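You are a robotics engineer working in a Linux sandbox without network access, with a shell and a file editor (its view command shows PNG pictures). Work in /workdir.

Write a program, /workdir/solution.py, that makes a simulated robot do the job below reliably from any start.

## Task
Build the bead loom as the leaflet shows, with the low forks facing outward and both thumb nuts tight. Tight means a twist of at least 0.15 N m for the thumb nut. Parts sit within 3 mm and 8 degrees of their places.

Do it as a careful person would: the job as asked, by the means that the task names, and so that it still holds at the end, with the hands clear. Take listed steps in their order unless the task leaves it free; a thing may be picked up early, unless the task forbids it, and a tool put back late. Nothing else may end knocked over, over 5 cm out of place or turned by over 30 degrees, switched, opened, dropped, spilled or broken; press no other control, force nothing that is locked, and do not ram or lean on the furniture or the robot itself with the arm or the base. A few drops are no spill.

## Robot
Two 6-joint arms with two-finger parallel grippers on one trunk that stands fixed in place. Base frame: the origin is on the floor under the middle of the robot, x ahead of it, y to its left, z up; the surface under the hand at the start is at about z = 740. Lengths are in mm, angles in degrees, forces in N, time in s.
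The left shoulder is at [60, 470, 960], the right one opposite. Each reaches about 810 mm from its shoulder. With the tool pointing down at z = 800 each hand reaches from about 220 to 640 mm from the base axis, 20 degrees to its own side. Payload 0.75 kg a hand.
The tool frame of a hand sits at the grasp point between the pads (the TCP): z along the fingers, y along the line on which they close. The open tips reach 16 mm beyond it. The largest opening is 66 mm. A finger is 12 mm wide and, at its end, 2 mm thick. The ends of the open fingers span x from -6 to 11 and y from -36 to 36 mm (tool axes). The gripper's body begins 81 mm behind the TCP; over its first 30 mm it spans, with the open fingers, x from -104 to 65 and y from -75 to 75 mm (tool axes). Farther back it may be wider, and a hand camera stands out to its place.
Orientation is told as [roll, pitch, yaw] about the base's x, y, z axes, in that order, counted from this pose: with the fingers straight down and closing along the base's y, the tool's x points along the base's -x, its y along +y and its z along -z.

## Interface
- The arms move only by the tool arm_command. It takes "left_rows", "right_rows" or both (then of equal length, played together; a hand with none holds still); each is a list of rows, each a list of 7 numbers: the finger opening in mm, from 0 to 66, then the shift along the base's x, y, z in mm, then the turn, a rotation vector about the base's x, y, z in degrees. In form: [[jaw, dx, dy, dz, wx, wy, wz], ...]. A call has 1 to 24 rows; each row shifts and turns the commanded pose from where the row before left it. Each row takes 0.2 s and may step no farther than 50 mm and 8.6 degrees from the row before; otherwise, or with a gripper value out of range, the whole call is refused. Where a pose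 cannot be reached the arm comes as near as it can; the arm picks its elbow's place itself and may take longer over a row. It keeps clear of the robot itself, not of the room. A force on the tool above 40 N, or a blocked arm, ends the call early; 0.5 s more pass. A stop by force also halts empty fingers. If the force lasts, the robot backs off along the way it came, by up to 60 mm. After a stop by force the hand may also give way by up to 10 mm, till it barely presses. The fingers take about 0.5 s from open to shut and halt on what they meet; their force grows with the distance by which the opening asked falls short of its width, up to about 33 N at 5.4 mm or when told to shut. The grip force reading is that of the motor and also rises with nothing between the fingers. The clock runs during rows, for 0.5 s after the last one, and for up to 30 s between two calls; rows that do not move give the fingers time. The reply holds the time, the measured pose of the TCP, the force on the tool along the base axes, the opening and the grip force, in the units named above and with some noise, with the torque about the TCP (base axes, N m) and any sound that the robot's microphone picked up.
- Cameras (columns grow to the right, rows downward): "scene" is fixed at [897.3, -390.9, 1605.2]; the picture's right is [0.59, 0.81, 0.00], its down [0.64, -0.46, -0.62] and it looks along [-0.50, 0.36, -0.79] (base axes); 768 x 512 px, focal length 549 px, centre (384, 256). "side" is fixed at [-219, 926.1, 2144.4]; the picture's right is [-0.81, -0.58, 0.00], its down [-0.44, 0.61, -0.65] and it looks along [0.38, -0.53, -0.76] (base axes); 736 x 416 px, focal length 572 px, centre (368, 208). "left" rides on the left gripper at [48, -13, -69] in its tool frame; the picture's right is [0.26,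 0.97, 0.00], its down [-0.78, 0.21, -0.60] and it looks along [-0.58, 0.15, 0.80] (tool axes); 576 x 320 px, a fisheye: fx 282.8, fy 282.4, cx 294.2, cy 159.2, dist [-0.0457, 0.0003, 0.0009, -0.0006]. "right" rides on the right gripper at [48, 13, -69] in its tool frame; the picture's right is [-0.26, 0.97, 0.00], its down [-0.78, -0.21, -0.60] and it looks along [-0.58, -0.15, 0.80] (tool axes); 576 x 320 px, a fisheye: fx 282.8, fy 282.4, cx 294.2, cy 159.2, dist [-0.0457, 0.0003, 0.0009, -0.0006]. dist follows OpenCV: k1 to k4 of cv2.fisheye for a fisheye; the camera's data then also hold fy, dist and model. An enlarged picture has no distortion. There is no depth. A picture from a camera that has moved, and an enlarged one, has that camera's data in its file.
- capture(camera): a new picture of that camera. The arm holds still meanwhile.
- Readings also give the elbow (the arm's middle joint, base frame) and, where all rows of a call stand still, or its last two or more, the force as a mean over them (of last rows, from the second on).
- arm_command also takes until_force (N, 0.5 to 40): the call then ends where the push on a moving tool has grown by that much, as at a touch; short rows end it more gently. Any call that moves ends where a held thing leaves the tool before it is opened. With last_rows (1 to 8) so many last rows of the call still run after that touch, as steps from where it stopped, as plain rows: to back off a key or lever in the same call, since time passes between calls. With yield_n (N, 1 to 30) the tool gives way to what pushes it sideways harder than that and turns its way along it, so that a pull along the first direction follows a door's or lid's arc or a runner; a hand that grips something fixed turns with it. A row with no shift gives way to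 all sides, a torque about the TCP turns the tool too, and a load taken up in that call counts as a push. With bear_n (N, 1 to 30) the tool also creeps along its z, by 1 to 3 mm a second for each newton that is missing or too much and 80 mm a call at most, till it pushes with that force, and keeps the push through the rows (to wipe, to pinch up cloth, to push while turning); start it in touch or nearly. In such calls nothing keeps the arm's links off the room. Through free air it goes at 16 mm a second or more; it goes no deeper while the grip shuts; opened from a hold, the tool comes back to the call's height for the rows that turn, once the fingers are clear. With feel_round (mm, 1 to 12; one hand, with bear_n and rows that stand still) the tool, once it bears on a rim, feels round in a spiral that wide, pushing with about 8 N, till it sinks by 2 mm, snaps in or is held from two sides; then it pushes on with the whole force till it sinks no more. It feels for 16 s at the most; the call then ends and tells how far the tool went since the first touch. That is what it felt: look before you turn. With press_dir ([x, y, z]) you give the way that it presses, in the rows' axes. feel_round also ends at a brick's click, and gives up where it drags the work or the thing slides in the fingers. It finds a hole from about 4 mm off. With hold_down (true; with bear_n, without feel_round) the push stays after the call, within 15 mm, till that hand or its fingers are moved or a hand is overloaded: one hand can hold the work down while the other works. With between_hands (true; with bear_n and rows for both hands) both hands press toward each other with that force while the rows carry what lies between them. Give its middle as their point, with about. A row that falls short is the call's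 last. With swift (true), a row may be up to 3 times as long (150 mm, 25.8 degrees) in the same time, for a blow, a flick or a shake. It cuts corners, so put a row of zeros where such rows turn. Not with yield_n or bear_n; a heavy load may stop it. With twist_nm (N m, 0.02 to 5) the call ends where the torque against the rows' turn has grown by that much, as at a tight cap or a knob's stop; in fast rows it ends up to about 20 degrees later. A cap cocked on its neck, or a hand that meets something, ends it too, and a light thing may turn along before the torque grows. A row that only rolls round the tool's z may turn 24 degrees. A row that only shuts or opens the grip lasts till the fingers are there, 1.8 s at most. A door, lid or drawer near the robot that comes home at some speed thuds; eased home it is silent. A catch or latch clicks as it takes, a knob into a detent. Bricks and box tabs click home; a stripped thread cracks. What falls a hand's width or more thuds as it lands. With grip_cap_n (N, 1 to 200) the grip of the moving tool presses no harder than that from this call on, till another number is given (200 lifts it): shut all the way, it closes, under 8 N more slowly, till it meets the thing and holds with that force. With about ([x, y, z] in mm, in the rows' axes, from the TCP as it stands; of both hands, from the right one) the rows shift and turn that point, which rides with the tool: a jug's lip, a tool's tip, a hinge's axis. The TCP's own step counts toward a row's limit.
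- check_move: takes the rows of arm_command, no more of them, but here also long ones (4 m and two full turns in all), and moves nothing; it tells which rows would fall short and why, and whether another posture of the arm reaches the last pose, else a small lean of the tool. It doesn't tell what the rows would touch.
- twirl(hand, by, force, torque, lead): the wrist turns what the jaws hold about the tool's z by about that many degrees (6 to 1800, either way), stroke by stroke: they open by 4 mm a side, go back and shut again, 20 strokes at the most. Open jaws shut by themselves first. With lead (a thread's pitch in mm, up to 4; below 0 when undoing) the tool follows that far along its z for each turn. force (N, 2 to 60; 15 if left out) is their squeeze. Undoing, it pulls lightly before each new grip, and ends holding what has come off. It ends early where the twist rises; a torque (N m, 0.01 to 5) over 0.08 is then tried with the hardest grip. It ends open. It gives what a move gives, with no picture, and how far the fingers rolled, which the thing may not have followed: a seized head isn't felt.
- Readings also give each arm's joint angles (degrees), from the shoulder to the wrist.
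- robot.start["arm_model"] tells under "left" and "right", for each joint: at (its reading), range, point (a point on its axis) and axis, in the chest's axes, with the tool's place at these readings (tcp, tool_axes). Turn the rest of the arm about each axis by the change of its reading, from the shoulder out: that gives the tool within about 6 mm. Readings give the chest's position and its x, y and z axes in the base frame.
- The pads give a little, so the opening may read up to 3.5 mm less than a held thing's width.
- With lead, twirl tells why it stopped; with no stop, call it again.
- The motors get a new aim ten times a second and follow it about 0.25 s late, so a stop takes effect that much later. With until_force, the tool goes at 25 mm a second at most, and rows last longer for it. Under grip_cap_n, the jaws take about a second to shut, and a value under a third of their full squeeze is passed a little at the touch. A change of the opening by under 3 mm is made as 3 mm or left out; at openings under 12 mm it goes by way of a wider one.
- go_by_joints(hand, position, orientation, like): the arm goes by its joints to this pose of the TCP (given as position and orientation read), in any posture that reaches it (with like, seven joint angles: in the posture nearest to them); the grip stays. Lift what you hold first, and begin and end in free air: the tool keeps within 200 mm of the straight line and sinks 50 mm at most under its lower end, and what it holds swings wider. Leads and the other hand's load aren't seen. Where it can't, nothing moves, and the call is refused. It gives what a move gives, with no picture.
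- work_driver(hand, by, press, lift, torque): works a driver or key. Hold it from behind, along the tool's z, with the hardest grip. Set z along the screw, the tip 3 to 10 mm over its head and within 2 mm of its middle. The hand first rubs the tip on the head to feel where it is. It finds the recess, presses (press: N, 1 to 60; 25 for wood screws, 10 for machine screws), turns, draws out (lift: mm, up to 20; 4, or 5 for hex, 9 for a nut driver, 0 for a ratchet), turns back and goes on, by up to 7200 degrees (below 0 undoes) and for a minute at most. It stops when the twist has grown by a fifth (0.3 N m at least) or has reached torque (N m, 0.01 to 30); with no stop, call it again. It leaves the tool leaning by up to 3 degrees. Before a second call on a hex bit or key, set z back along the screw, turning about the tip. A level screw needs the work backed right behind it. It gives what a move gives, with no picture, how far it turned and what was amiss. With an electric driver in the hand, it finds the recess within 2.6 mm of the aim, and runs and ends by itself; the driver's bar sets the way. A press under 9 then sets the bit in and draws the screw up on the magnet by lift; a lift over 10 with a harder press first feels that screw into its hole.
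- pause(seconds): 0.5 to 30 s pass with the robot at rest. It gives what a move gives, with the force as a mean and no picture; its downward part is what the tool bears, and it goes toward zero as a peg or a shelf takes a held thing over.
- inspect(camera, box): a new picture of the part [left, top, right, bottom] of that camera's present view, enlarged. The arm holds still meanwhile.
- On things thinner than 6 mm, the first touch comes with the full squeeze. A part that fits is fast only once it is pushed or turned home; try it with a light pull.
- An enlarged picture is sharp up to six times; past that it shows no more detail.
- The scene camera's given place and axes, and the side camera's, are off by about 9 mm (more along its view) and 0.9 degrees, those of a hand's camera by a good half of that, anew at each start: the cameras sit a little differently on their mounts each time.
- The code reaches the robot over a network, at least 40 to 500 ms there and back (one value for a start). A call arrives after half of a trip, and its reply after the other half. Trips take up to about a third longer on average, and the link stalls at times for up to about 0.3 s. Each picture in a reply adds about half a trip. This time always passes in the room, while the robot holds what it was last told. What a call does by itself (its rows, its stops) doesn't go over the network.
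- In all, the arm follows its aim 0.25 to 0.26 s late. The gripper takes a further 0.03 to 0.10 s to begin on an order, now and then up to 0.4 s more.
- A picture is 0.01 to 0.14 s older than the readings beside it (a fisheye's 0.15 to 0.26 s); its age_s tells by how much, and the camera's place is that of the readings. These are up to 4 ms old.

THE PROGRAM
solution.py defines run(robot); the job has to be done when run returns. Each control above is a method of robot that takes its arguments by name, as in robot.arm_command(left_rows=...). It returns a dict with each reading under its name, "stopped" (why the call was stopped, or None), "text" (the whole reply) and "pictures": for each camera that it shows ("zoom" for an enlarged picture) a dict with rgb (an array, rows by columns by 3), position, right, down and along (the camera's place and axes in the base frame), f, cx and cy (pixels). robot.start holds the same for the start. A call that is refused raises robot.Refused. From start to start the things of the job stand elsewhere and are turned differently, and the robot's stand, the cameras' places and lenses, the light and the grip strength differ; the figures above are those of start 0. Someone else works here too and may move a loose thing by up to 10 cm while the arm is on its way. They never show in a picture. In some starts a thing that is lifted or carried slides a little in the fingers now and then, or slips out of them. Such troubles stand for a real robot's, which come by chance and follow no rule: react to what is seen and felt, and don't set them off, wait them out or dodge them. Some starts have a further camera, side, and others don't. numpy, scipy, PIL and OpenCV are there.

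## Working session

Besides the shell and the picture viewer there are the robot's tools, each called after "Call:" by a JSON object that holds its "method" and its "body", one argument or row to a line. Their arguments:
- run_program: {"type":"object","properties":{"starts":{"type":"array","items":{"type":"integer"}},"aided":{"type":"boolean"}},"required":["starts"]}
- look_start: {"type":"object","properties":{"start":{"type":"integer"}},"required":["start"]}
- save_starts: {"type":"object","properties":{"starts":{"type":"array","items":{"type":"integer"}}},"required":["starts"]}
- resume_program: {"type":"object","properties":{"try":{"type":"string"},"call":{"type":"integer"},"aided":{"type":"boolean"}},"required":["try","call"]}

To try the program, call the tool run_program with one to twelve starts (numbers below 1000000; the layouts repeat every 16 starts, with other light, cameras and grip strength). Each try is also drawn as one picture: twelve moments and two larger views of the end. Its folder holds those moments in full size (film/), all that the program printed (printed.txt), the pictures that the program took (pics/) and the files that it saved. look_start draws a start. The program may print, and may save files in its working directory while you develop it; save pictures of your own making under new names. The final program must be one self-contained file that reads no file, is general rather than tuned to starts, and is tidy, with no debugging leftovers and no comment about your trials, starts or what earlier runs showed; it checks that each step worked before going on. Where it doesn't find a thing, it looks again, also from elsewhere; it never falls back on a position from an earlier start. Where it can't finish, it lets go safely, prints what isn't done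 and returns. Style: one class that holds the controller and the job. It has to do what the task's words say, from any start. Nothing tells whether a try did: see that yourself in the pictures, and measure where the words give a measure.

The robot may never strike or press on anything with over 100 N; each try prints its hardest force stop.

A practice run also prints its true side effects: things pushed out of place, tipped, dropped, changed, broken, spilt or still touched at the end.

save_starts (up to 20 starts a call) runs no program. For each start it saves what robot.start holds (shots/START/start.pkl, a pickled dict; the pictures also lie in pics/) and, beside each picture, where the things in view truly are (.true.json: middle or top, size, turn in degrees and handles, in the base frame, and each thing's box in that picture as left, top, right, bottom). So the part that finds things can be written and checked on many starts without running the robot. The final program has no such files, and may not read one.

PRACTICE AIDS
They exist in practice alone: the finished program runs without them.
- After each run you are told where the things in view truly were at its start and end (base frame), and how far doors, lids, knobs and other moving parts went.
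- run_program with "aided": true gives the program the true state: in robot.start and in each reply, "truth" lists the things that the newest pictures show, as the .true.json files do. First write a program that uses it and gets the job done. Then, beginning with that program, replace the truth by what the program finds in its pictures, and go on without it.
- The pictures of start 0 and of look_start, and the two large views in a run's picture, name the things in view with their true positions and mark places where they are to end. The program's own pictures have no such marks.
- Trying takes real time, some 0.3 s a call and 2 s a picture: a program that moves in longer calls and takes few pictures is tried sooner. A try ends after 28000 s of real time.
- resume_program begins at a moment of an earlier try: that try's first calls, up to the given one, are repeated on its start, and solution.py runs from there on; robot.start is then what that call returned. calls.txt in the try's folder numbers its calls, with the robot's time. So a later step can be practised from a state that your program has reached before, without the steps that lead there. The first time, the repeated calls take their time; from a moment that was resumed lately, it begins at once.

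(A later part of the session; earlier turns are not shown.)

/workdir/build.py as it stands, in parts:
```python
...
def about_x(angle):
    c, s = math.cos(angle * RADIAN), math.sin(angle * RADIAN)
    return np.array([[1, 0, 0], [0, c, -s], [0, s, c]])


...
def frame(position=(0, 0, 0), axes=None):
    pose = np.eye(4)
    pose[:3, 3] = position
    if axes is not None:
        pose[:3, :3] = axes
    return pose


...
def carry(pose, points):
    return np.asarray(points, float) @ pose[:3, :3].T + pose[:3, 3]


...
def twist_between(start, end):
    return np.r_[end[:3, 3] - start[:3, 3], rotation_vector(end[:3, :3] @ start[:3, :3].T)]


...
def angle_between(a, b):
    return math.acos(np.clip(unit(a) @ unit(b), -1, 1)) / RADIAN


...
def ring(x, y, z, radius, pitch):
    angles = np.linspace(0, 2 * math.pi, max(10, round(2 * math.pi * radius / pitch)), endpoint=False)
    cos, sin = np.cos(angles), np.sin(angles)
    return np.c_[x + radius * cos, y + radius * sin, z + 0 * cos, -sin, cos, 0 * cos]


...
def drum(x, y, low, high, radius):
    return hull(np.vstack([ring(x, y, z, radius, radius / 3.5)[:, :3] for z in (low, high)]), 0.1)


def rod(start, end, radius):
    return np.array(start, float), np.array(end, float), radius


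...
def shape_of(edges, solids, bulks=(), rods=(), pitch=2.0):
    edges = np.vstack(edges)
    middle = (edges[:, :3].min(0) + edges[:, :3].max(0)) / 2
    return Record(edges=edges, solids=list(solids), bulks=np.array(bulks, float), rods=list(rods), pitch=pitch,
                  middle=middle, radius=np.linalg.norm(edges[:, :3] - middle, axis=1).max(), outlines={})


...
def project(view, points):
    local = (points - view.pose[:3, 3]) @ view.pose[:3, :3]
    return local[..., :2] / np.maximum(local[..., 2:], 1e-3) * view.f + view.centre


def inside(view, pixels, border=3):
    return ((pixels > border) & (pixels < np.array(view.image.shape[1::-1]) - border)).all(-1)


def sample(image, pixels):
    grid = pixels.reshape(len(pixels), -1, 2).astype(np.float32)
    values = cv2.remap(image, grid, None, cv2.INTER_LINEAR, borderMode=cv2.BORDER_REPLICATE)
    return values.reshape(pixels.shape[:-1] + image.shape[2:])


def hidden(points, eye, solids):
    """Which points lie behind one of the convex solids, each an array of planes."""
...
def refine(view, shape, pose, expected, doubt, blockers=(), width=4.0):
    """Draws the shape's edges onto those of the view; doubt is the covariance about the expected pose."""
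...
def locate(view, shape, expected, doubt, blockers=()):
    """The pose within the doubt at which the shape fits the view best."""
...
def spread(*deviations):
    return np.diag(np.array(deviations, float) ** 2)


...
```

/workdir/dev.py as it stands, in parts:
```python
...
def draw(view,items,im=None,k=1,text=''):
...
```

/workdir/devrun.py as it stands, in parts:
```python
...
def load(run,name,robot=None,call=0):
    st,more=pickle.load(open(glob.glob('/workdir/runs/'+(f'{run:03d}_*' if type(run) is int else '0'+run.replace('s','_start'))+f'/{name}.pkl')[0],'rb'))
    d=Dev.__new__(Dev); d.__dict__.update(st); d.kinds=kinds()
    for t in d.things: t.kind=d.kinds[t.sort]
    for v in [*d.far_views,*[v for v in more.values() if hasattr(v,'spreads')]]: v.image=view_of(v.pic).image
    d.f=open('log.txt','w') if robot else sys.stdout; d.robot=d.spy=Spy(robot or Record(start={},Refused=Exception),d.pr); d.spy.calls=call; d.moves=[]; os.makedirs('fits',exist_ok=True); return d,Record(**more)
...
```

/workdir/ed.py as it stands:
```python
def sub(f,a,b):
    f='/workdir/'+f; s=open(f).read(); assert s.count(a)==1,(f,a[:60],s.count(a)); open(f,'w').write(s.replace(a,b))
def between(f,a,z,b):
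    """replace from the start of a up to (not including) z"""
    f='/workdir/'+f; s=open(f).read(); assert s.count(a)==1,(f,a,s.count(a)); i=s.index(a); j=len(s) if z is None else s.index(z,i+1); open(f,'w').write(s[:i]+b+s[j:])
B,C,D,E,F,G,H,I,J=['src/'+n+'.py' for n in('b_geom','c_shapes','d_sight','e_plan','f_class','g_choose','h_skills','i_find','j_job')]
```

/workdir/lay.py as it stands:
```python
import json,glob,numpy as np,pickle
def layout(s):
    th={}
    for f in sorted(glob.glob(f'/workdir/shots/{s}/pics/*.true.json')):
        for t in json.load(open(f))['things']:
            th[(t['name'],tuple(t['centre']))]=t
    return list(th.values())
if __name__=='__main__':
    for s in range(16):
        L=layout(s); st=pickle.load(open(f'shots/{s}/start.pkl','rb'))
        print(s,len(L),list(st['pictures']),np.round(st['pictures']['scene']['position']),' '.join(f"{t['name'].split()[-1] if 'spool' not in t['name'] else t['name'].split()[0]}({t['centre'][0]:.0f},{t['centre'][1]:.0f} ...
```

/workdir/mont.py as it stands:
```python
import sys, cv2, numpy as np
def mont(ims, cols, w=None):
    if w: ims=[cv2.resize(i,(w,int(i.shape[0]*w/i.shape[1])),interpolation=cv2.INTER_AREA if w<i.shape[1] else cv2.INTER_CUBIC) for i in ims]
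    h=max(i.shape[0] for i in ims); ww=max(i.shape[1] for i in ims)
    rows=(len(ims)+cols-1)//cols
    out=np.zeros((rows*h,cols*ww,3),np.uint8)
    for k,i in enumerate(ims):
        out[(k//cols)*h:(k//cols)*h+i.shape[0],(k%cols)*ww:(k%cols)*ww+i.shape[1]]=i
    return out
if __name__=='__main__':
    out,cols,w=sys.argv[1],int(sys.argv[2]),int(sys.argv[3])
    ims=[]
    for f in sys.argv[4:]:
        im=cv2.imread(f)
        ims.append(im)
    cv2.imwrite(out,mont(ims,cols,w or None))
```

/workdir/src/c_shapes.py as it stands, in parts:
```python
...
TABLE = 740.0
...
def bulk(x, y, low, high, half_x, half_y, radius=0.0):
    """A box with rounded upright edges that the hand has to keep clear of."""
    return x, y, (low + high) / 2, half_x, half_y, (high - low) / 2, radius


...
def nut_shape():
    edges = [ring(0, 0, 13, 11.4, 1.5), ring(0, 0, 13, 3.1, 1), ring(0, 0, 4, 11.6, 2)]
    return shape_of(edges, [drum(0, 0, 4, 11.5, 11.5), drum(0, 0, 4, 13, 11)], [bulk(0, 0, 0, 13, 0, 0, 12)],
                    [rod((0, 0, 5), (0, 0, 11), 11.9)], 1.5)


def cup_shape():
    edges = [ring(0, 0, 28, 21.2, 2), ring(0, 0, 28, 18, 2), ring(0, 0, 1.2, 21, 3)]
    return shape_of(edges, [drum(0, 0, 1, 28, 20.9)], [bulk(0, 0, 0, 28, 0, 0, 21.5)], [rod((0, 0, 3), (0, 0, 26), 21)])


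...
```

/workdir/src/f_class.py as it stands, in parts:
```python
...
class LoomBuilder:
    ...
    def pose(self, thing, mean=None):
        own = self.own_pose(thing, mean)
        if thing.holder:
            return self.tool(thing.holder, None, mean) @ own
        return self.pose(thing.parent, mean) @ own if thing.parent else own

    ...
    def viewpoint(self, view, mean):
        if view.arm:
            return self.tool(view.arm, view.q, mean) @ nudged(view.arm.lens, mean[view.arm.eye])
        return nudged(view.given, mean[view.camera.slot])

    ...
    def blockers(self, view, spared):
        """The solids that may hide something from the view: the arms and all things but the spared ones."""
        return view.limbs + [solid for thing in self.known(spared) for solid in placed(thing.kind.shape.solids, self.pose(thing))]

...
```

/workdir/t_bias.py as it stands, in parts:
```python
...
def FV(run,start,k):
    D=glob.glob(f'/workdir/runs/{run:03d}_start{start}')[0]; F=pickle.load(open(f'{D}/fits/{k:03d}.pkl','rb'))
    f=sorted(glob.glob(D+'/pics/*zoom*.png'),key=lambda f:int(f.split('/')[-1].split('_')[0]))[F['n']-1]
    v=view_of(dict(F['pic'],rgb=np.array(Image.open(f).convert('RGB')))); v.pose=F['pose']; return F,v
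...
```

```bash
cd /workdir; cat t_bias.py | head -20; cat dev.py | head -40
```

```text
from dev import *
from PIL import Image
def FV(run,start,k):
    D=glob.glob(f'/workdir/runs/{run:03d}_start{start}')[0]; F=pickle.load(open(f'{D}/fits/{k:03d}.pkl','rb'))
    f=sorted(glob.glob(D+'/pics/*zoom*.png'),key=lambda f:int(f.split('/')[-1].split('_')[0]))[F['n']-1]
    v=view_of(dict(F['pic'],rgb=np.array(Image.open(f).convert('RGB')))); v.pose=F['pose']; return F,v
if __name__=='__main__':
    out=[]
    for st,k in((16,66),(17,49),(16,108),(17,91)):
        F,v=FV(40,st,k); K=3
        E=F['expected']
        if k>90: 
            B=FV(40,st,k-1)[0]['fit']; loc=inverse(B)@F['fit']; s=min(STUDS.values(),key=lambda s:length(loc[:2,3]-s)); E=B@flat(*s,NUT_FOOT)
        im=draw(v,[(F['shape'],E,F['bl'],(0,255,0))],k=K); c=(project(v,carry(E,F['shape'].middle))*K).astype(int)
        r=230; cv2.imwrite(f'v/b{len(out)}.png',np.pad(im,((r,r),(r,r),(0,0)))[c[1]:c[1]+2*r,c[0]:c[0]+2*r]); out.append(f'v/b{len(out)}.png')
    cv2.imwrite('v/bias.png',mont([cv2.imread(f) for f in out],2,600))
import sys,pickle,glob,json,time; sys.path.insert(0,'/workdir')
_src=''.join(open(_f).read() for _f in sorted(glob.glob('/workdir/src/*.py'))); exec(compile(_src,'/workdir/build.py','exec'))
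from mont import mont
np.set_printoptions(precision=2,suppress=True,linewidth=190)
def read_pose(r,h):
    a=r[h+'_orientation']; return frame(r[h+'_position'],about_z(a[2])@about_y(a[1])@about_x(a[0])@TOOL_DOWN)
def P(run,n): return pickle.load(open(glob.glob(f'/workdir/runs/{run:03d}_*')[0]+f'/p{n:03d}.pkl','rb'))
def bgr(view): return np.clip(np.exp(view.image)-25,0,255).astype('u1')[...,::-1].copy()
def draw(view,items,im=None,k=1,text=''):
    if im is None: im=cv2.resize(bgr(view),None,fx=k,fy=k,interpolation=cv2.INTER_CUBIC)
    for shape,pose,bl,*c in items:
        p,t=contours(view,shape,pose,bl)
        if not len(p): continue
        px,n=imaged(view,pose,p,t); o,m=edge_offsets(view,px,n,1.2)
        for u,mm in zip(px,m):
            cv2.circle(im,tuple(int(round(((x+.5)*k-.5)*16)) for x in u),int(16*1.0),c[0] if c else ((0,255,0) if mm>.4 else (255,0,255)),-1,cv2.LINE_AA,4)
    if text: cv2.putText(im,text,(4,16),0,.5,(0,0,0),3); cv2.putText(im,text,(4,16),0,.5,(255,255,0),1)
    return im
def rectify(view,pose,x0,x1,y0,y1,res,grid=10):
    xs=np.arange(x0,x1,res); ys=np.arange(y1,y0,-res); X,Y=np.meshgrid(xs,ys)
    im=sample(bgr(view),project(view,carry(pose,np.stack([X,Y,0*X],-1))))
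    if grid:
        o=im.copy()
        for x in range(int(np.ceil(x0/grid))*grid,int(x1)+1,grid):
            c=int(round((x-x0)/res)); cv2.line(o,(c,0),(c,len(ys)),(255,255,0)); cv2.putText(im,str(x),(c+2,12),0,.4,(255,0,0))
        for y in range(int(np.ceil(y0/grid))*grid,int(y1)+1,grid):
            c=int(round((y1-y)/res)); cv2.line(o,(0,c),(len(xs),c),(255,255,0)); cv2.putText(im,str(y),(2,c-2),0,.4,(255,0,0))
        im=cv2.addWeighted(im,.7,o,.3,0)
    return im
from scipy.optimize import least_squares
def fish_to_pin(p,f=230,size=576):
    u,v=np.meshgrid(np.arange(size)-size/2+.5,np.arange(size)-size/2+.5); r=np.hypot(u,v)/f; th=np.arctan(r); k=p['dist']
    td=th*(1+k[0]*th**2+k[1]*th**4+k[2]*th**6+k[3]*th**8); s=td/np.maximum(r,1e-9)/f
    im=cv2.remap(p['rgb'],(p['f']*u*s+p['cx']-.5).astype('f4'),(p['fy']*v*s+p['cy']-.5).astype('f4'),cv2.INTER_CUBIC,borderMode=cv2.BORDER_REPLICATE)
    return dict(p,rgb=im,f=f,cx=size/2,cy=size/2)
def param_fit(model,x0,sig,widths=(6,4,3,2,1.5,1.2,1.2),mask=None):
    """model(x)-> list of (view,points,tangents) with constant counts."""
    x=np.array(x0,float); sig=np.array(sig,float)
    for w in widths:
        tg=[]
```

```bash
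cd /workdir; cat > t_crop.py <<'E'
from t_bias import *
def crop(run,st,k,r=55,K=4,dots=True,shape=None,pose=None):
    F,v=FV(run,st,k); sh=shape or F['shape']; P=F['fit'] if pose is None else pose
    im=draw(v,[(sh,P,F['bl'])] if dots else [],k=K); c=(project(v,carry(P,sh.middle))*K).astype(int); r*=K
    im=np.pad(im,((r,r),(r,r),(0,0)))[max(c[1],0):max(c[1],0)+2*r,max(c[0],0):max(c[0],0)+2*r].copy(); cv2.putText(im,f"{k} {F['score']:.2f}",(4,16),0,.5,(255,255,0),1); return im
if __name__=='__main__':
    run,st=int(sys.argv[1]),int(sys.argv[2]); r=int(sys.argv[3]); ks=[int(a) for a in sys.argv[4:]]
    cv2.imwrite('v/crop.png',mont([crop(run,st,k,r,dots=k>0) if k>0 else crop(run,st,-k,r,dots=False) for k in ks],4,300))
E
python3 t_crop.py 45 33 60 -69 -70 -72 -74 69 70 72 74 -81 -91 -96 -101
```

```text
(no output)
```

View /workdir/v/crop.png

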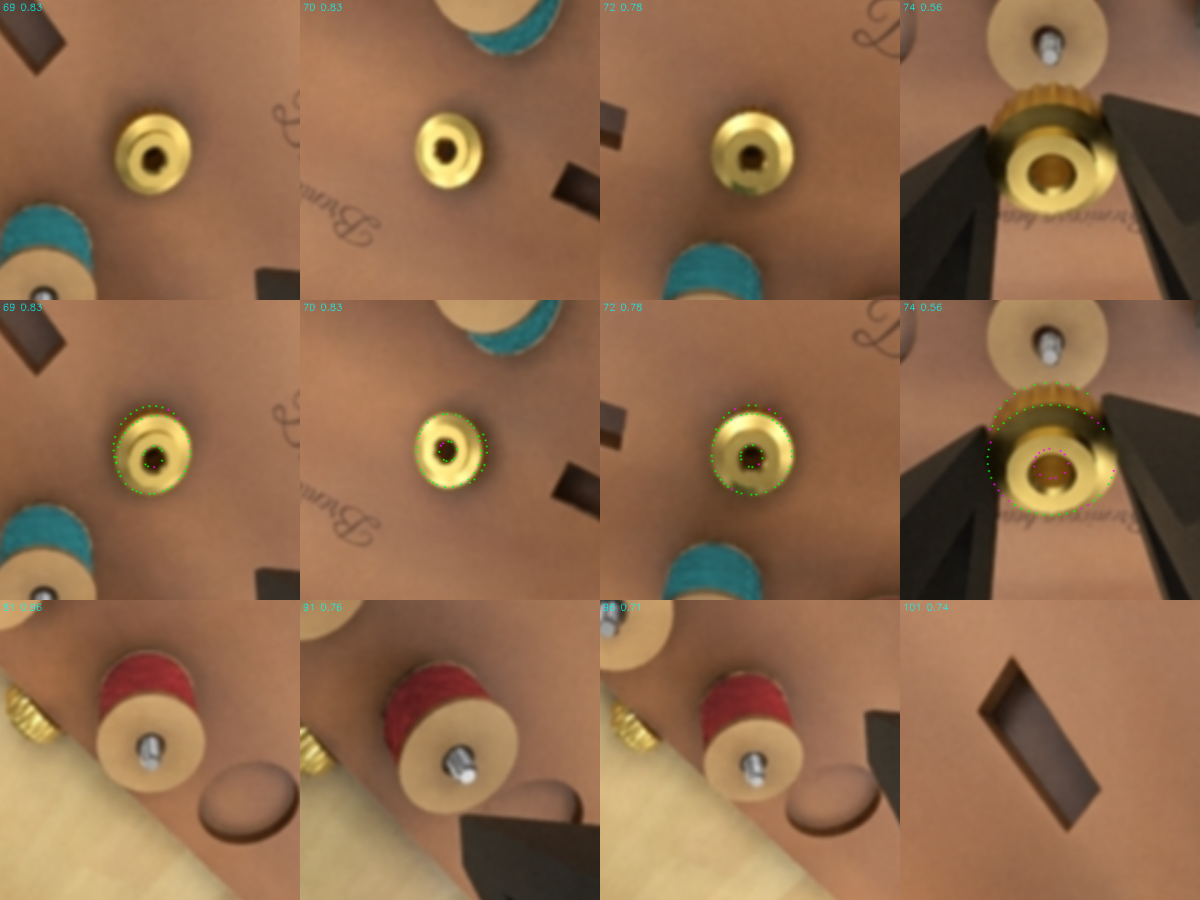

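```bash
cd /workdir; sed -n 40,60p dev.py; cat > t_collar.py <<'E'
from t_crop import *
F,v=FV(45,33,76); P=F['fit']@frame((0,0,17),about_x(180))   # head's flat face down: z=4 level was fitted as top
def mk(r,z,rh,zh): return [ring(0,0,z,r,1.5),ring(0,0,zh,rh,1),ring(0,0,4,11.4,1.5),ring(0,0,13,11.6,2)]
ims=[]
for k in (74,76,72,70):
    F,v=FV(45,33,k); best=None
    for r in (6.5,7,7.5,8,8.5):
      for rh in (3.1,3.5,3.9):
        sh=shape_of(mk(r,0,rh,0),[drum(0,0,4,13,11.2),drum(0,0,0,4,r-.3)],rods=[rod((0,0,5),(0,0,11),11.9)],pitch=1.5)
        P=F['fit']@frame((0,0,17 if k>72 else 13),about_x(180))
        f=refine(v,sh,P,P,spread(2,2,2 if k>72 else .3,2,2,2),F['bl'])
        if not best or f.score>best[0].score: best=(f,r,rh,sh,P)
        print(k,r,rh,round(f.score,2),twist_between(P,f.pose).round(1)) if rh==3.5 else 0
    print('best',k,best[1:3],best[0].score); ims.append(crop(45,33,k,40,8,shape=best[3],pose=best[0].pose))
cv2.imwrite('v/crop.png',mont(ims,4,380))
E
python3 t_collar.py
```

```text
        tg=[]
        for i,(v,p,t) in enumerate(model(x)):
            px,n=imaged(v,np.eye(4),p,t); o,m=edge_offsets(v,px,n,w); m=m*inside(v,px)
            if mask is not None: m=m*mask(i,x,v,p)
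            tg.append((px+n*o[:,None],n,np.sqrt(m)/(.7*w)))
        def res(x): return np.concatenate([((project(v,p)-a)*n).sum(1)*m for (v,p,t),(a,n,m) in zip(model(x),tg)]+[(x-x0)/sig])
        s=least_squares(res,x,x_scale=sig,max_nfev=3); x=s.x
    r=s.fun[:-len(x)]; print('rms',np.sqrt((r**2).sum()/sum((m**2).sum() for a,n,m in tg)),'merit',np.mean(np.concatenate([m**2 for a,n,m in tg]))*(.7*w)**2)
    return x
def seg(a,b,n):
    a=np.array(a,float);b=np.array(b,float); return np.c_[a+np.outer((np.arange(n)+.5)/n,b-a),np.tile(unit(b-a),(n,1))]
def dots(view,p,t,k=1,text=''):
    im=cv2.resize(bgr(view),None,fx=k,fy=k,interpolation=cv2.INTER_CUBIC)
    px,n=imaged(view,np.eye(4),p,t); o,m=edge_offsets(view,px,n,1.2)
    for u,mm in zip(px,m):
        if abs(u).max()<2000: cv2.circle(im,tuple(int(round(((x+.5)*k-.5)*16)) for x in u),16,((0,255,0) if mm>.4 else (255,0,255)),-1,cv2.LINE_AA,4)
    if text: cv2.putText(im,text,(4,16),0,.5,(255,255,0),1)
    return im

def PN(run,n):
    D=glob.glob(f'/workdir/runs/{run:03d}_*')[0]; f=sorted(g for g in glob.glob(D+'/pics/*zoom*.png'))[n-1]
74 6.5 3.5 0.5 [-0.9  0.8 -2.9  0.9  2.7 -0. ]
74 7 3.5 0.55 [-0.3  0.5 -1.6  0.2  2.7 -0. ]
74 7.5 3.5 0.65 [ 0.3  0.   0.2 -0.2  2.2 -0. ]
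74 8 3.5 0.66 [-0.2  0.1 -0.4  0.3  1.  -0. ]
74 8.5 3.5 0.6 [-0.4  0.4 -1.4  0.2  2.3 -0. ]
best 74 (8, 3.9) 0.72199197532555
76 6.5 3.5 0.48 [-0.5  0.6 -2.   0.5  2.2  0. ]
76 7 3.5 0.52 [ 0.1  0.4 -0.7 -0.1  2.3  0. ]
76 7.5 3.5 0.61 [ 0.6  0.1  1.  -0.6  1.8  0. ]
76 8 3.5 0.66 [ 0.1  0.2  0.3 -0.5  0.7  0. ]
76 8.5 3.5 0.62 [-0.3  0.4 -1.  -0.6  2.1  0. ]
best 76 (8, 3.9) 0.7140192948222468
72 6.5 3.5 0.65 [ 0.5  0.1  0.2  0.9 -3.6  0. ]
72 7 3.5 0.67 [ 0.5  0.2  0.2  0.3 -4.4  0. ]
72 7.5 3.5 0.74 [ 0.5  0.1  0.3  0.6 -4.1  0. ]
72 8 3.5 0.76 [ 0.6  0.1  0.2  0.4 -2.8  0. ]
72 8.5 3.5 0.73 [ 0.7  0.1  0.1  0.6 -2.1  0. ]
best 72 (8, 3.5) 0.7623863596066112
70 6.5 3.5 0.7 [ 0.   0.8  0.1  1.8 -0.7  0. ]
70 7 3.5 0.74 [ 0.   0.9  0.1  1.4 -0.   0. ]
70 7.5 3.5 0.79 [0.  1.  0.1 3.9 1.  0. ]
70 8 3.5 0.75 [-0.1  1.   0.1  0.4 -0.4  0. ]
70 8.5 3.5 0.75 [-0.1  0.9  0.1 -0.  -1.6 -0. ]
best 70 (7.5, 3.5) 0.7866251302134363
```

View /workdir/v/crop.png

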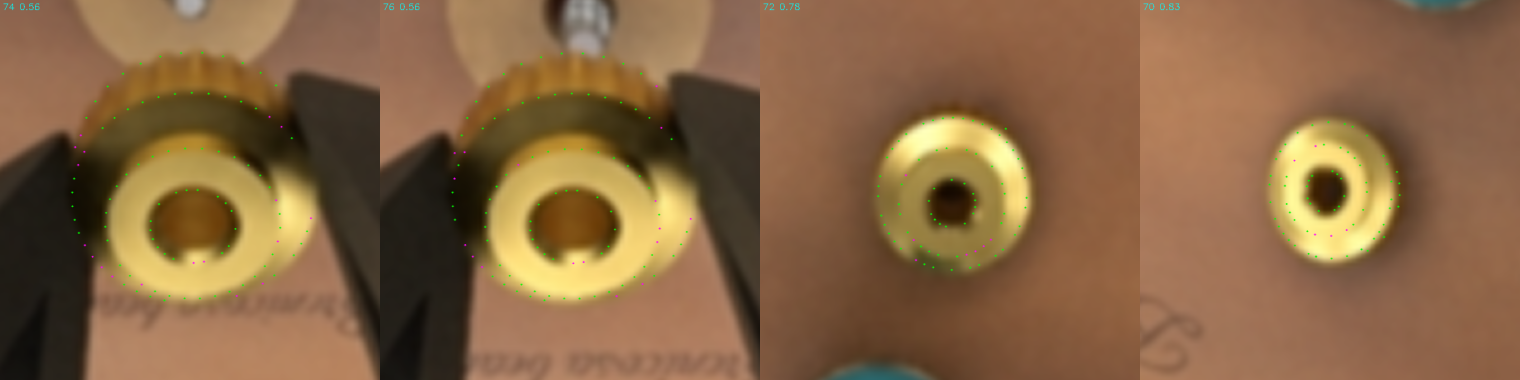

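```bash
cd /workdir; python3 - <<'E'
from ed import *
between(C,"def nut_shape():","def cup_shape():",'''def nut_shape():
    """A fluted head on a collar."""
    edges = [ring(0, 0, z, radius, pitch) for z, radius, pitch in ((13, 11.4, 1.5), (13, 3.1, 1), (4, 11.6, 2), (0, 7.8, 1.5),
                                                                   (0, 3.8, 1))]
    solids = [drum(0, 0, 4, 11.5, 11.5), drum(0, 0, 4, 13, 11), drum(0, 0, 0, 5, 7.5)]
    return shape_of(edges, solids, [bulk(0, 0, 0, 13, 0, 0, 12)], [rod((0, 0, 5), (0, 0, 11), 11.9)], 1.5)


''')
E
sed -n '/def nut_shape/,/def cup_shape/p' src/c_shapes.py
cat > t_flip.py <<'E'
from t_crop import *
import re
sh=nut_shape(); FL=frame((0,0,13),about_x(180))
def col(v,P,sh,bl):
    pts=carry(P,sh.middle+np.array(list(itertools.product((-5,0,5),(-5,0,5),(-3,3)))))
    c=sample(v.image,project(v,pts)); return np.median(c[:,0]-c[:,1]),np.median(c[:,1]-c[:,2]),np.percentile(c[:,1]-c[:,2],75)
for run,sts in((43,(28,30,31,20,26)),(42,(22,24,25,27)),(45,(29,32,34,39,33,37))):
  for st in sts:
    L=open(f'runs/{run:03d}_start{st}/log.txt').read(); seen={}
    for k,lab,sc in re.findall(r'fit(\d+) pic\d+ (thumb nut\S*) score (\S+)',L):
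        if float(sc)<.45: continue
        F,v=FV(run,st,int(k)); P=F['fit']; onstud=abs(P[2,3]-TABLE-59)<6 and 'held' not in lab
        if onstud or (run<45 and seen.get(lab,0)>=2) or (run==45 and seen.get(lab,0)>=(3 if st not in(33,37) else 12)): continue
        seen[lab]=seen.get(lab,0)+1; held='held' in lab
        D=spread(2,2,4,3,3,3) if held else spread(3,3,.5,1,1,1)
        fs=[locate(v,sh,Q,D,F['bl']) for Q in (P,P@FL)]
        print(run,st,k,lab[9:].ljust(6),P[:3,3].round(),'t%3d'%angle_between(P[:3,2],UP),*['%.2f/%d=%5.1f'%(f.score,f.count,f.count*(f.score-.5)) for f in fs],np.round(col(v,P,sh,0),2))
E
python3 t_flip.py | cut -c1-120
```

```text
def nut_shape():
    """A fluted head on a collar."""
    edges = [ring(0, 0, z, radius, pitch) for z, radius, pitch in ((13, 11.4, 1.5), (13, 3.1, 1), (4, 11.6, 2), (0, 7.8, 1.5),
                                                                   (0, 3.8, 1))]
    solids = [drum(0, 0, 4, 11.5, 11.5), drum(0, 0, 4, 13, 11), drum(0, 0, 0, 5, 7.5)]
    return shape_of(edges, solids, [bulk(0, 0, 0, 13, 0, 0, 12)], [rod((0, 0, 5), (0, 0, 11), 11.9)], 1.5)


def cup_shape():
43 28 35        [ 362. -280.  740.] t  0 0.86/48= 17.4 0.55/69=  3.8 [0.18 0.55 0.56]
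43 28 37        [619. 189. 740.] t  0 0.84/46= 15.5 0.55/58=  2.9 [0.23 0.55 0.58]
43 28 65 (held) [341. -12. 807.] t  2 0.79/82= 23.4 0.50/98=  0.1 [0.19 0.53 0.56]
43 28 67 (held) [334. -11. 784.] t  0 0.83/77= 25.3 0.54/100=  4.0 [0.19 0.53 0.56]
43 30 33        [395. -83. 740.] t  0 0.86/54= 19.3 0.59/68=  6.2 [0.19 0.56 0.57]
43 30 35        [473. 384. 740.] t  0 0.85/53= 18.5 0.55/70=  3.4 [0.18 0.57 0.58]
43 30 45 (held) [ 393. -351.  779.] t  1 0.71/75= 15.6 0.45/104= -5.0 [0.2  0.52 0.55]
43 30 46 (held) [ 397. -349.  760.] t  0 0.79/77= 22.2 0.50/103= -0.3 [0.2  0.52 0.56]
43 31 32        [ 329. -181.  740.] t  0 0.78/49= 13.6 0.49/65= -0.4 [0.18 0.59 0.61]
43 31 34        [417. 498. 740.] t  0 0.81/46= 14.2 0.45/70= -3.6 [0.13 0.57 0.58]
43 31 58 (held) [391. -10. 852.] t  1 0.72/72= 15.7 0.41/98= -9.2 [0.18 0.55 0.59]
43 31 60 (held) [389.  -9. 828.] t  0 0.77/70= 19.0 0.43/95= -6.5 [0.18 0.55 0.58]
43 20 35        [ 403. -191.  740.] t  0 0.90/45= 17.9 0.56/61=  3.6 [0.16 0.58 0.59]
43 20 37        [425. 372. 740.] t  0 0.81/51= 15.9 0.54/66=  2.4 [0.21 0.6  0.61]
43 20 40 (held) [ 396. -301.  788.] t  0 0.69/76= 14.6 0.42/101= -8.4 [0.16 0.53 0.6 ]
43 20 41 (held) [ 397. -301.  761.] t  0 0.76/76= 19.8 0.49/98= -1.4 [0.16 0.52 0.61]
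43 26 34        [304. -14. 740.] t  0 0.89/50= 19.6 0.55/68=  3.4 [0.19 0.61 0.65]
43 26 36        [398. 342. 740.] t  0 0.84/54= 18.4 0.49/70= -0.5 [0.21 0.63 0.63]
43 26 41 (held) [397.  68. 810.] t  1 0.74/82= 19.5 0.43/107= -7.8 [0.22 0.59 0.61]
43 26 43 (held) [400.  69. 782.] t  0 0.77/82= 22.2 0.48/106= -2.5 [0.22 0.57 0.61]
42 22 33        [382. 275. 740.] t  0 0.85/51= 17.9 0.55/68=  3.4 [0.16 0.56 0.57]
42 22 35        [ 393. -466.  741.] t  0 0.73/50= 11.5 0.43/67= -4.7 [0.14 0.57 0.58]
42 22 71 (held) [452. -92. 851.] t  1 0.81/71= 22.2 0.51/100=  1.1 [0.14 0.54 0.57]
42 22 73 (held) [448. -87. 829.] t  0 0.82/74= 23.7 0.48/107= -1.6 [0.14 0.55 0.58]
42 24 33        [401. 124. 740.] t  0 0.83/50= 16.6 0.56/62=  3.5 [0.15 0.54 0.55]
42 24 35        [383. -42. 740.] t  0 0.91/46= 18.8 0.59/64=  5.9 [0.15 0.54 0.55]
42 24 40 (held) [473. 105. 808.] t  0 0.78/70= 19.9 0.45/93= -4.4 [0.16 0.52 0.56]
42 24 42 (held) [479. 111. 783.] t  0 0.83/68= 22.2 0.50/92=  0.2 [0.16 0.53 0.55]
42 25 36        [295. 323. 740.] t  0 0.78/53= 14.8 0.48/69= -1.4 [0.16 0.54 0.55]
42 25 38        [ 268. -465.  740.] t  0 0.84/52= 17.6 0.46/71= -3.1 [0.19 0.55 0.55]
42 25 61 (held) [303. -43. 853.] t  2 0.81/80= 25.0 0.45/107= -5.3 [0.19 0.53 0.54]
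42 25 63 (held) [299. -49. 828.] t  0 0.79/80= 22.9 0.45/105= -5.5 [0.19 0.53 0.54]
42 27 34        [ 407. -317.  740.] t  0 0.84/49= 16.9 0.55/65=  3.0 [0.14 0.6  0.61]
42 27 36        [322. 337. 740.] t  0 0.82/46= 14.8 0.53/64=  1.6 [0.14 0.56 0.57]
42 27 59 (held) [ 412. -111.  852.] t  0 0.73/77= 17.8 0.41/103= -9.3 [0.18 0.6  0.61]
42 27 61 (held) [ 408. -112.  828.] t  0 0.78/77= 21.5 0.43/105= -7.0 [0.19 0.6  0.62]
45 29 33        [311.  85. 739.] t  0 0.93/46= 19.6 0.58/62=  5.1 [0.11 0.6  0.62]
45 29 35        [ 650. -177.  740.] t  0 0.83/48= 15.9 0.52/64=  1.2 [0.22 0.61 0.63]
45 29 68        [309.  85. 739.] t  0 0.88/57= 21.9 0.56/78=  5.0 [0.21 0.61 0.62]
45 29 70 (held) [375.  74. 855.] t  0 0.73/73= 16.7 0.43/100= -6.6 [0.21 0.62 0.66]
45 29 72 (held) [376.  75. 828.] t  0 0.76/75= 19.2 0.48/101= -2.1 [0.22 0.62 0.65]
45 29 97 (held) [424.  28. 810.] t  0 0.81/77= 24.1 0.50/83=  0.3 [0.2  0.58 0.74]
45 32 34        [ 308. -164.  740.] t  0 0.90/45= 18.0 0.57/67=  4.6 [0.15 0.53 0.56]
45 32 36        [358. 335. 740.] t  0 0.80/47= 14.0 0.49/66= -0.6 [0.12 0.53 0.55]
45 32 81        [358. 335. 740.] t  0 0.83/55= 17.9 0.49/76= -0.4 [0.12 0.53 0.54]
45 32 83 (held) [445.  60. 853.] t  0 0.79/72= 21.2 0.50/98= -0.0 [0.13 0.53 0.54]
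45 32 85 (held) [445.  62. 829.] t  0 0.78/71= 20.1 0.54/97=  3.4 [0.12 0.52 0.54]
45 32 110 (held) [315.  38. 809.] t  0 0.89/73= 28.8 0.55/97=  5.3 [0.04 0.39 0.49]
45 34 34        [616. 295. 740.] t  0 0.79/46= 13.3 0.49/61= -0.8 [0.17 0.57 0.58]
45 34 36        [ 437. -380.  740.] t  0 0.86/49= 17.8 0.55/69=  3.3 [0.17 0.57 0.58]
45 34 73        [ 437. -381.  740.] t  0 0.86/59= 21.3 0.54/84=  3.3 [0.16 0.57 0.58]
45 34 80 (held) [ 447. -108.  852.] t  1 0.74/77= 18.9 0.44/104= -5.9 [0.17 0.54 0.58]
45 34 82 (held) [ 444. -106.  827.] t  0 0.76/76= 19.4 0.46/105= -3.9 [0.17 0.53 0.57]
45 34 110 (held) [326.   1. 790.] t  1 0.89/63= 24.3 0.57/79=  5.2 [0.15 0.54 0.64]
45 39 33        [352. 175. 739.] t  0 0.85/45= 15.6 0.53/67=  2.2 [0.2  0.6  0.61]
45 39 35        [ 568. -518.  740.] t  0 0.83/53= 17.5 0.53/65=  1.8 [0.21 0.58 0.58]
45 39 66        [ 567. -519.  741.] t  0 0.78/60= 17.1 0.48/79= -1.7 [0.22 0.58 0.6 ]
45 39 75 (held) [331. -24. 854.] t  0 0.81/78= 23.9 0.48/108= -2.3 [0.24 0.59 0.6 ]
45 39 77 (held) [329. -20. 830.] t  0 0.84/79= 26.8 0.49/107= -1.3 [0.24 0.59 0.6 ]
45 39 102 (held) [381.  -9. 806.] t  0 0.78/72= 20.5 0.52/89=  1.3 [0.23 0.6  0.71]
45 33 33        [303. 398. 740.] t  0 0.79/48= 14.1 0.55/64=  3.1 [0.16 0.55 0.55]
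45 33 35        [ 306. -208.  740.] t  0 0.89/50= 19.4 0.56/60=  3.8 [0.14 0.55 0.55]
45 33 65        [ 305. -208.  740.] t  0 0.92/59= 25.0 0.55/82=  3.9 [0.14 0.53 0.54]
45 33 69        [367. -97. 760.] t  0 0.83/60= 19.5 0.80/80= 23.9 [0.15 0.54 0.58]
45 33 70        [367. -97. 761.] t  0 0.83/47= 15.5 0.78/66= 18.5 [0.12 0.5  0.57]
45 33 72        [367. -96. 760.] t  0 0.81/58= 18.2 0.69/79= 15.0 [0.15 0.52 0.54]
45 33 74 (held) [436. -46. 850.] t  0 0.56/65=  4.2 0.72/94= 20.8 [0.18 0.59 0.69]
45 33 76 (held) [433. -43. 827.] t  0 0.56/67=  3.7 0.72/92= 20.6 [0.18 0.57 0.71]
45 33 81        [411. -63. 844.] t122 0.45/100= -5.2 0.71/72= 14.8 [0.2  0.32 0.33]
45 33 91        [425. -71. 831.] t  1 0.75/77= 19.1 0.46/103= -3.8 [0.2  0.3  0.31]
45 33 96        [411. -70. 832.] t  1 0.71/67= 13.9 0.52/92=  2.1 [0.19 0.31 0.33]
45 33 100        [418. -60. 815.] t  7 0.49/53= -0.4 0.46/70= -2.8 [0.2  0.28 0.32]
45 33 101        [ 366. -147.  771.] t 91 0.69/64= 12.5 0.53/65=  1.6 [0.17 0.09 0.11]
45 33 103        [ 351. -142.  779.] t 77 0.62/75=  9.1 0.59/65=  6.0 [0.17 0.1  0.12]
45 37 32        [298. 299. 740.] t  0 0.84/50= 17.1 0.51/71=  0.8 [0.25 0.62 0.63]
45 37 34        [ 305. -344.  740.] t  0 0.89/44= 17.0 0.51/62=  0.5 [0.19 0.58 0.59]
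45 37 74        [ 304. -343.  740.] t  0 0.86/53= 19.2 0.55/73=  4.0 [0.2  0.58 0.6 ]
45 37 78        [ 349. -243.  752.] t 89 0.69/50=  9.5 0.54/51=  1.9 [0.19 0.61 0.68]
45 37 79        [ 348. -243.  752.] t 89 0.53/35=  1.1 0.59/32=  2.8 [0.19 0.57 0.6 ]
45 37 80        [ 343. -239.  736.] t 28 0.54/42=  1.7 0.47/58= -1.5 [0.21 0.6  0.71]
45 37 91        [ 349. -243.  752.] t 89 0.69/47=  8.9 0.49/50= -0.3 [0.19 0.6  0.68]
45 37 92        [ 348. -242.  752.] t 90 0.57/34=  2.4 0.64/33=  4.5 [0.19 0.59 0.62]
45 37 93        [ 336. -245.  745.] t 39 0.60/50=  5.2 0.62/45=  5.4 [0.25 0.66 0.69]
45 37 97        [ 327. -123.  832.] t  0 0.75/72= 18.2 0.51/100=  1.3 [0.25 0.35 0.37]
45 37 102        [256. 502. 752.] t 89 0.44/52= -2.9 0.62/54=  6.3 [0.13 0.21 0.32]
45 37 104        [276. 590. 705.] t125 0.72/48= 10.6 0.65/47=  7.0 [0.15 0.18 0.26]
45 37 122 (held) [383. -17. 805.] t  1 0.78/81= 22.6 0.48/103= -2.0 [0.27 0.63 0.8 ]
45 37 124 (held) [384. -23. 785.] t  0 0.79/81= 23.3 0.49/100= -0.6 [0.27 0.64 0.77]
45 37 130 (held) [ 347. -101.  856.] t  1 0.79/76= 22.4 0.50/104=  0.4 [0.2  0.59 0.64]
45 37 132 (held) [ 348. -101.  827.] t  0 0.72/76= 16.4 0.45/102= -4.6 [0.2  0.58 0.63]
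```

```bash
cd /workdir; for f in runs/04[235]_*/log.txt; do grep -h "stroke 90" $f | python3 -c "
import sys,re,numpy as np
v=[np.array(re.search(r'off \[(.*?)\]',l).group(1).split(),float) for l in sys.stdin]
print('$f'[5:17],' '.join('%.1f'%np.hypot(a[0]-2.5,a[1]) for a in v))"; done
cat > t_brass.py <<'E'
from devrun import *
from lay import layout
out=[]
for f in sorted(glob.glob('runs/04[235]_*/rec_1[4-9].pkl')+glob.glob('runs/04[235]_*/rec_2[0-3].pkl')):
    run=f[6:8]+'s'+f.split('start')[1].split('/')[0]
    d,m=load(run,f.split('/')[-1][:-4])
    if m.thing.sort!='cup' or any(n.rest is None for n in d.nuts): continue
    row=[]
    for v in d.far_views:
        v.pose=d.viewpoint(v,d.mean)
        for n in d.nuts:
            P=d.pose(n); pts=carry(P,list(itertools.product((-5,0,5),(-5,0,5),(4,10)))); px=project(v,pts)
            if inside(v,px).all() and not hidden(pts,v.pose[:3,3],d.blockers(v,[n])).any():
                c=np.median(sample(v.image,px),0); row.append(c[1]-c[2])
    print(run,np.round(row,2))
E
python3 t_brass.py
```

```text
042_start20/ 0.9 0.9 0.9 0.9 1.3 0.9
042_start22/ 0.3 0.3 0.5 0.4 0.5 0.3
042_start24/ 0.3 0.4 0.8 0.3 0.3 0.2
042_start25/ 1.1 1.7 1.2 0.6 0.4 0.1
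042_start26/ 0.5 0.9 1.6 0.1 0.5 0.5
042_start27/ 1.0 0.5 0.9 0.4 0.9 1.1
043_start20/ 0.7 1.6 1.9 0.2 0.6 0.4
043_start26/ 0.6 0.4 0.7 0.7 0.2 0.8
043_start28/ 0.5 0.7 0.7 1.5 1.3 0.3
043_start29/ 
043_start30/ 1.1 1.1 0.7 0.2 0.5 0.4
043_start31/ 0.9 1.2 1.3 0.2 0.4 0.4
045_start29/ 0.4 0.9 0.8 0.3 0.3 0.9
045_start32/ 1.4 2.0 1.2 0.4 0.5 0.6
045_start33/ 5.7 8.0 12.0
045_start34/ 1.1 1.3 0.9 0.7 0.1 0.3
045_start37/ 0.2 0.2 0.1
045_start39/ 0.1 0.5 0.6 1.0 0.6 0.2
42s20 [0.54 0.54 0.6  0.52 0.69 0.71]
42s22 [0.55 0.56 0.57 0.49 0.52 0.41]
42s24 [0.53 0.44 0.53 0.44 0.5  0.43 0.51 0.44 0.51 0.43]
42s25 [0.64 0.7  0.53 0.55 0.51]
42s26 [0.61 0.73 0.77 0.61 0.7  0.47 0.59 0.44 0.61 0.44]
42s27 [0.56 0.61 0.58]
43s20 [0.56 0.56 0.59 0.55 0.7  0.69]
43s26 [0.62 0.76 0.78 0.62 0.7  0.45 0.59 0.41 0.61 0.42]
43s28 [0.52 0.53 0.54 0.54 0.34 0.41 0.4  0.35]
43s30 [0.58 0.56 0.57 0.55 0.34 0.33 0.55]
43s31 [0.55 0.57 0.56 0.5  0.63 0.5  0.67 0.5 ]
45s29 [0.54 0.64 0.54 0.62 0.64 0.64 0.58 0.62 0.57]
45s32 [0.5  0.53 0.51 0.22 0.49 0.22 0.5  0.22]
45s33 [0.48 0.38 0.53 0.67 0.68]
45s34 [0.53 0.53 0.61 0.59]
45s37 [0.57 0.57 0.57 0.66 0.56 0.61]
45s39 [0.6  0.6  0.64 0.57 0.58 0.57]
```

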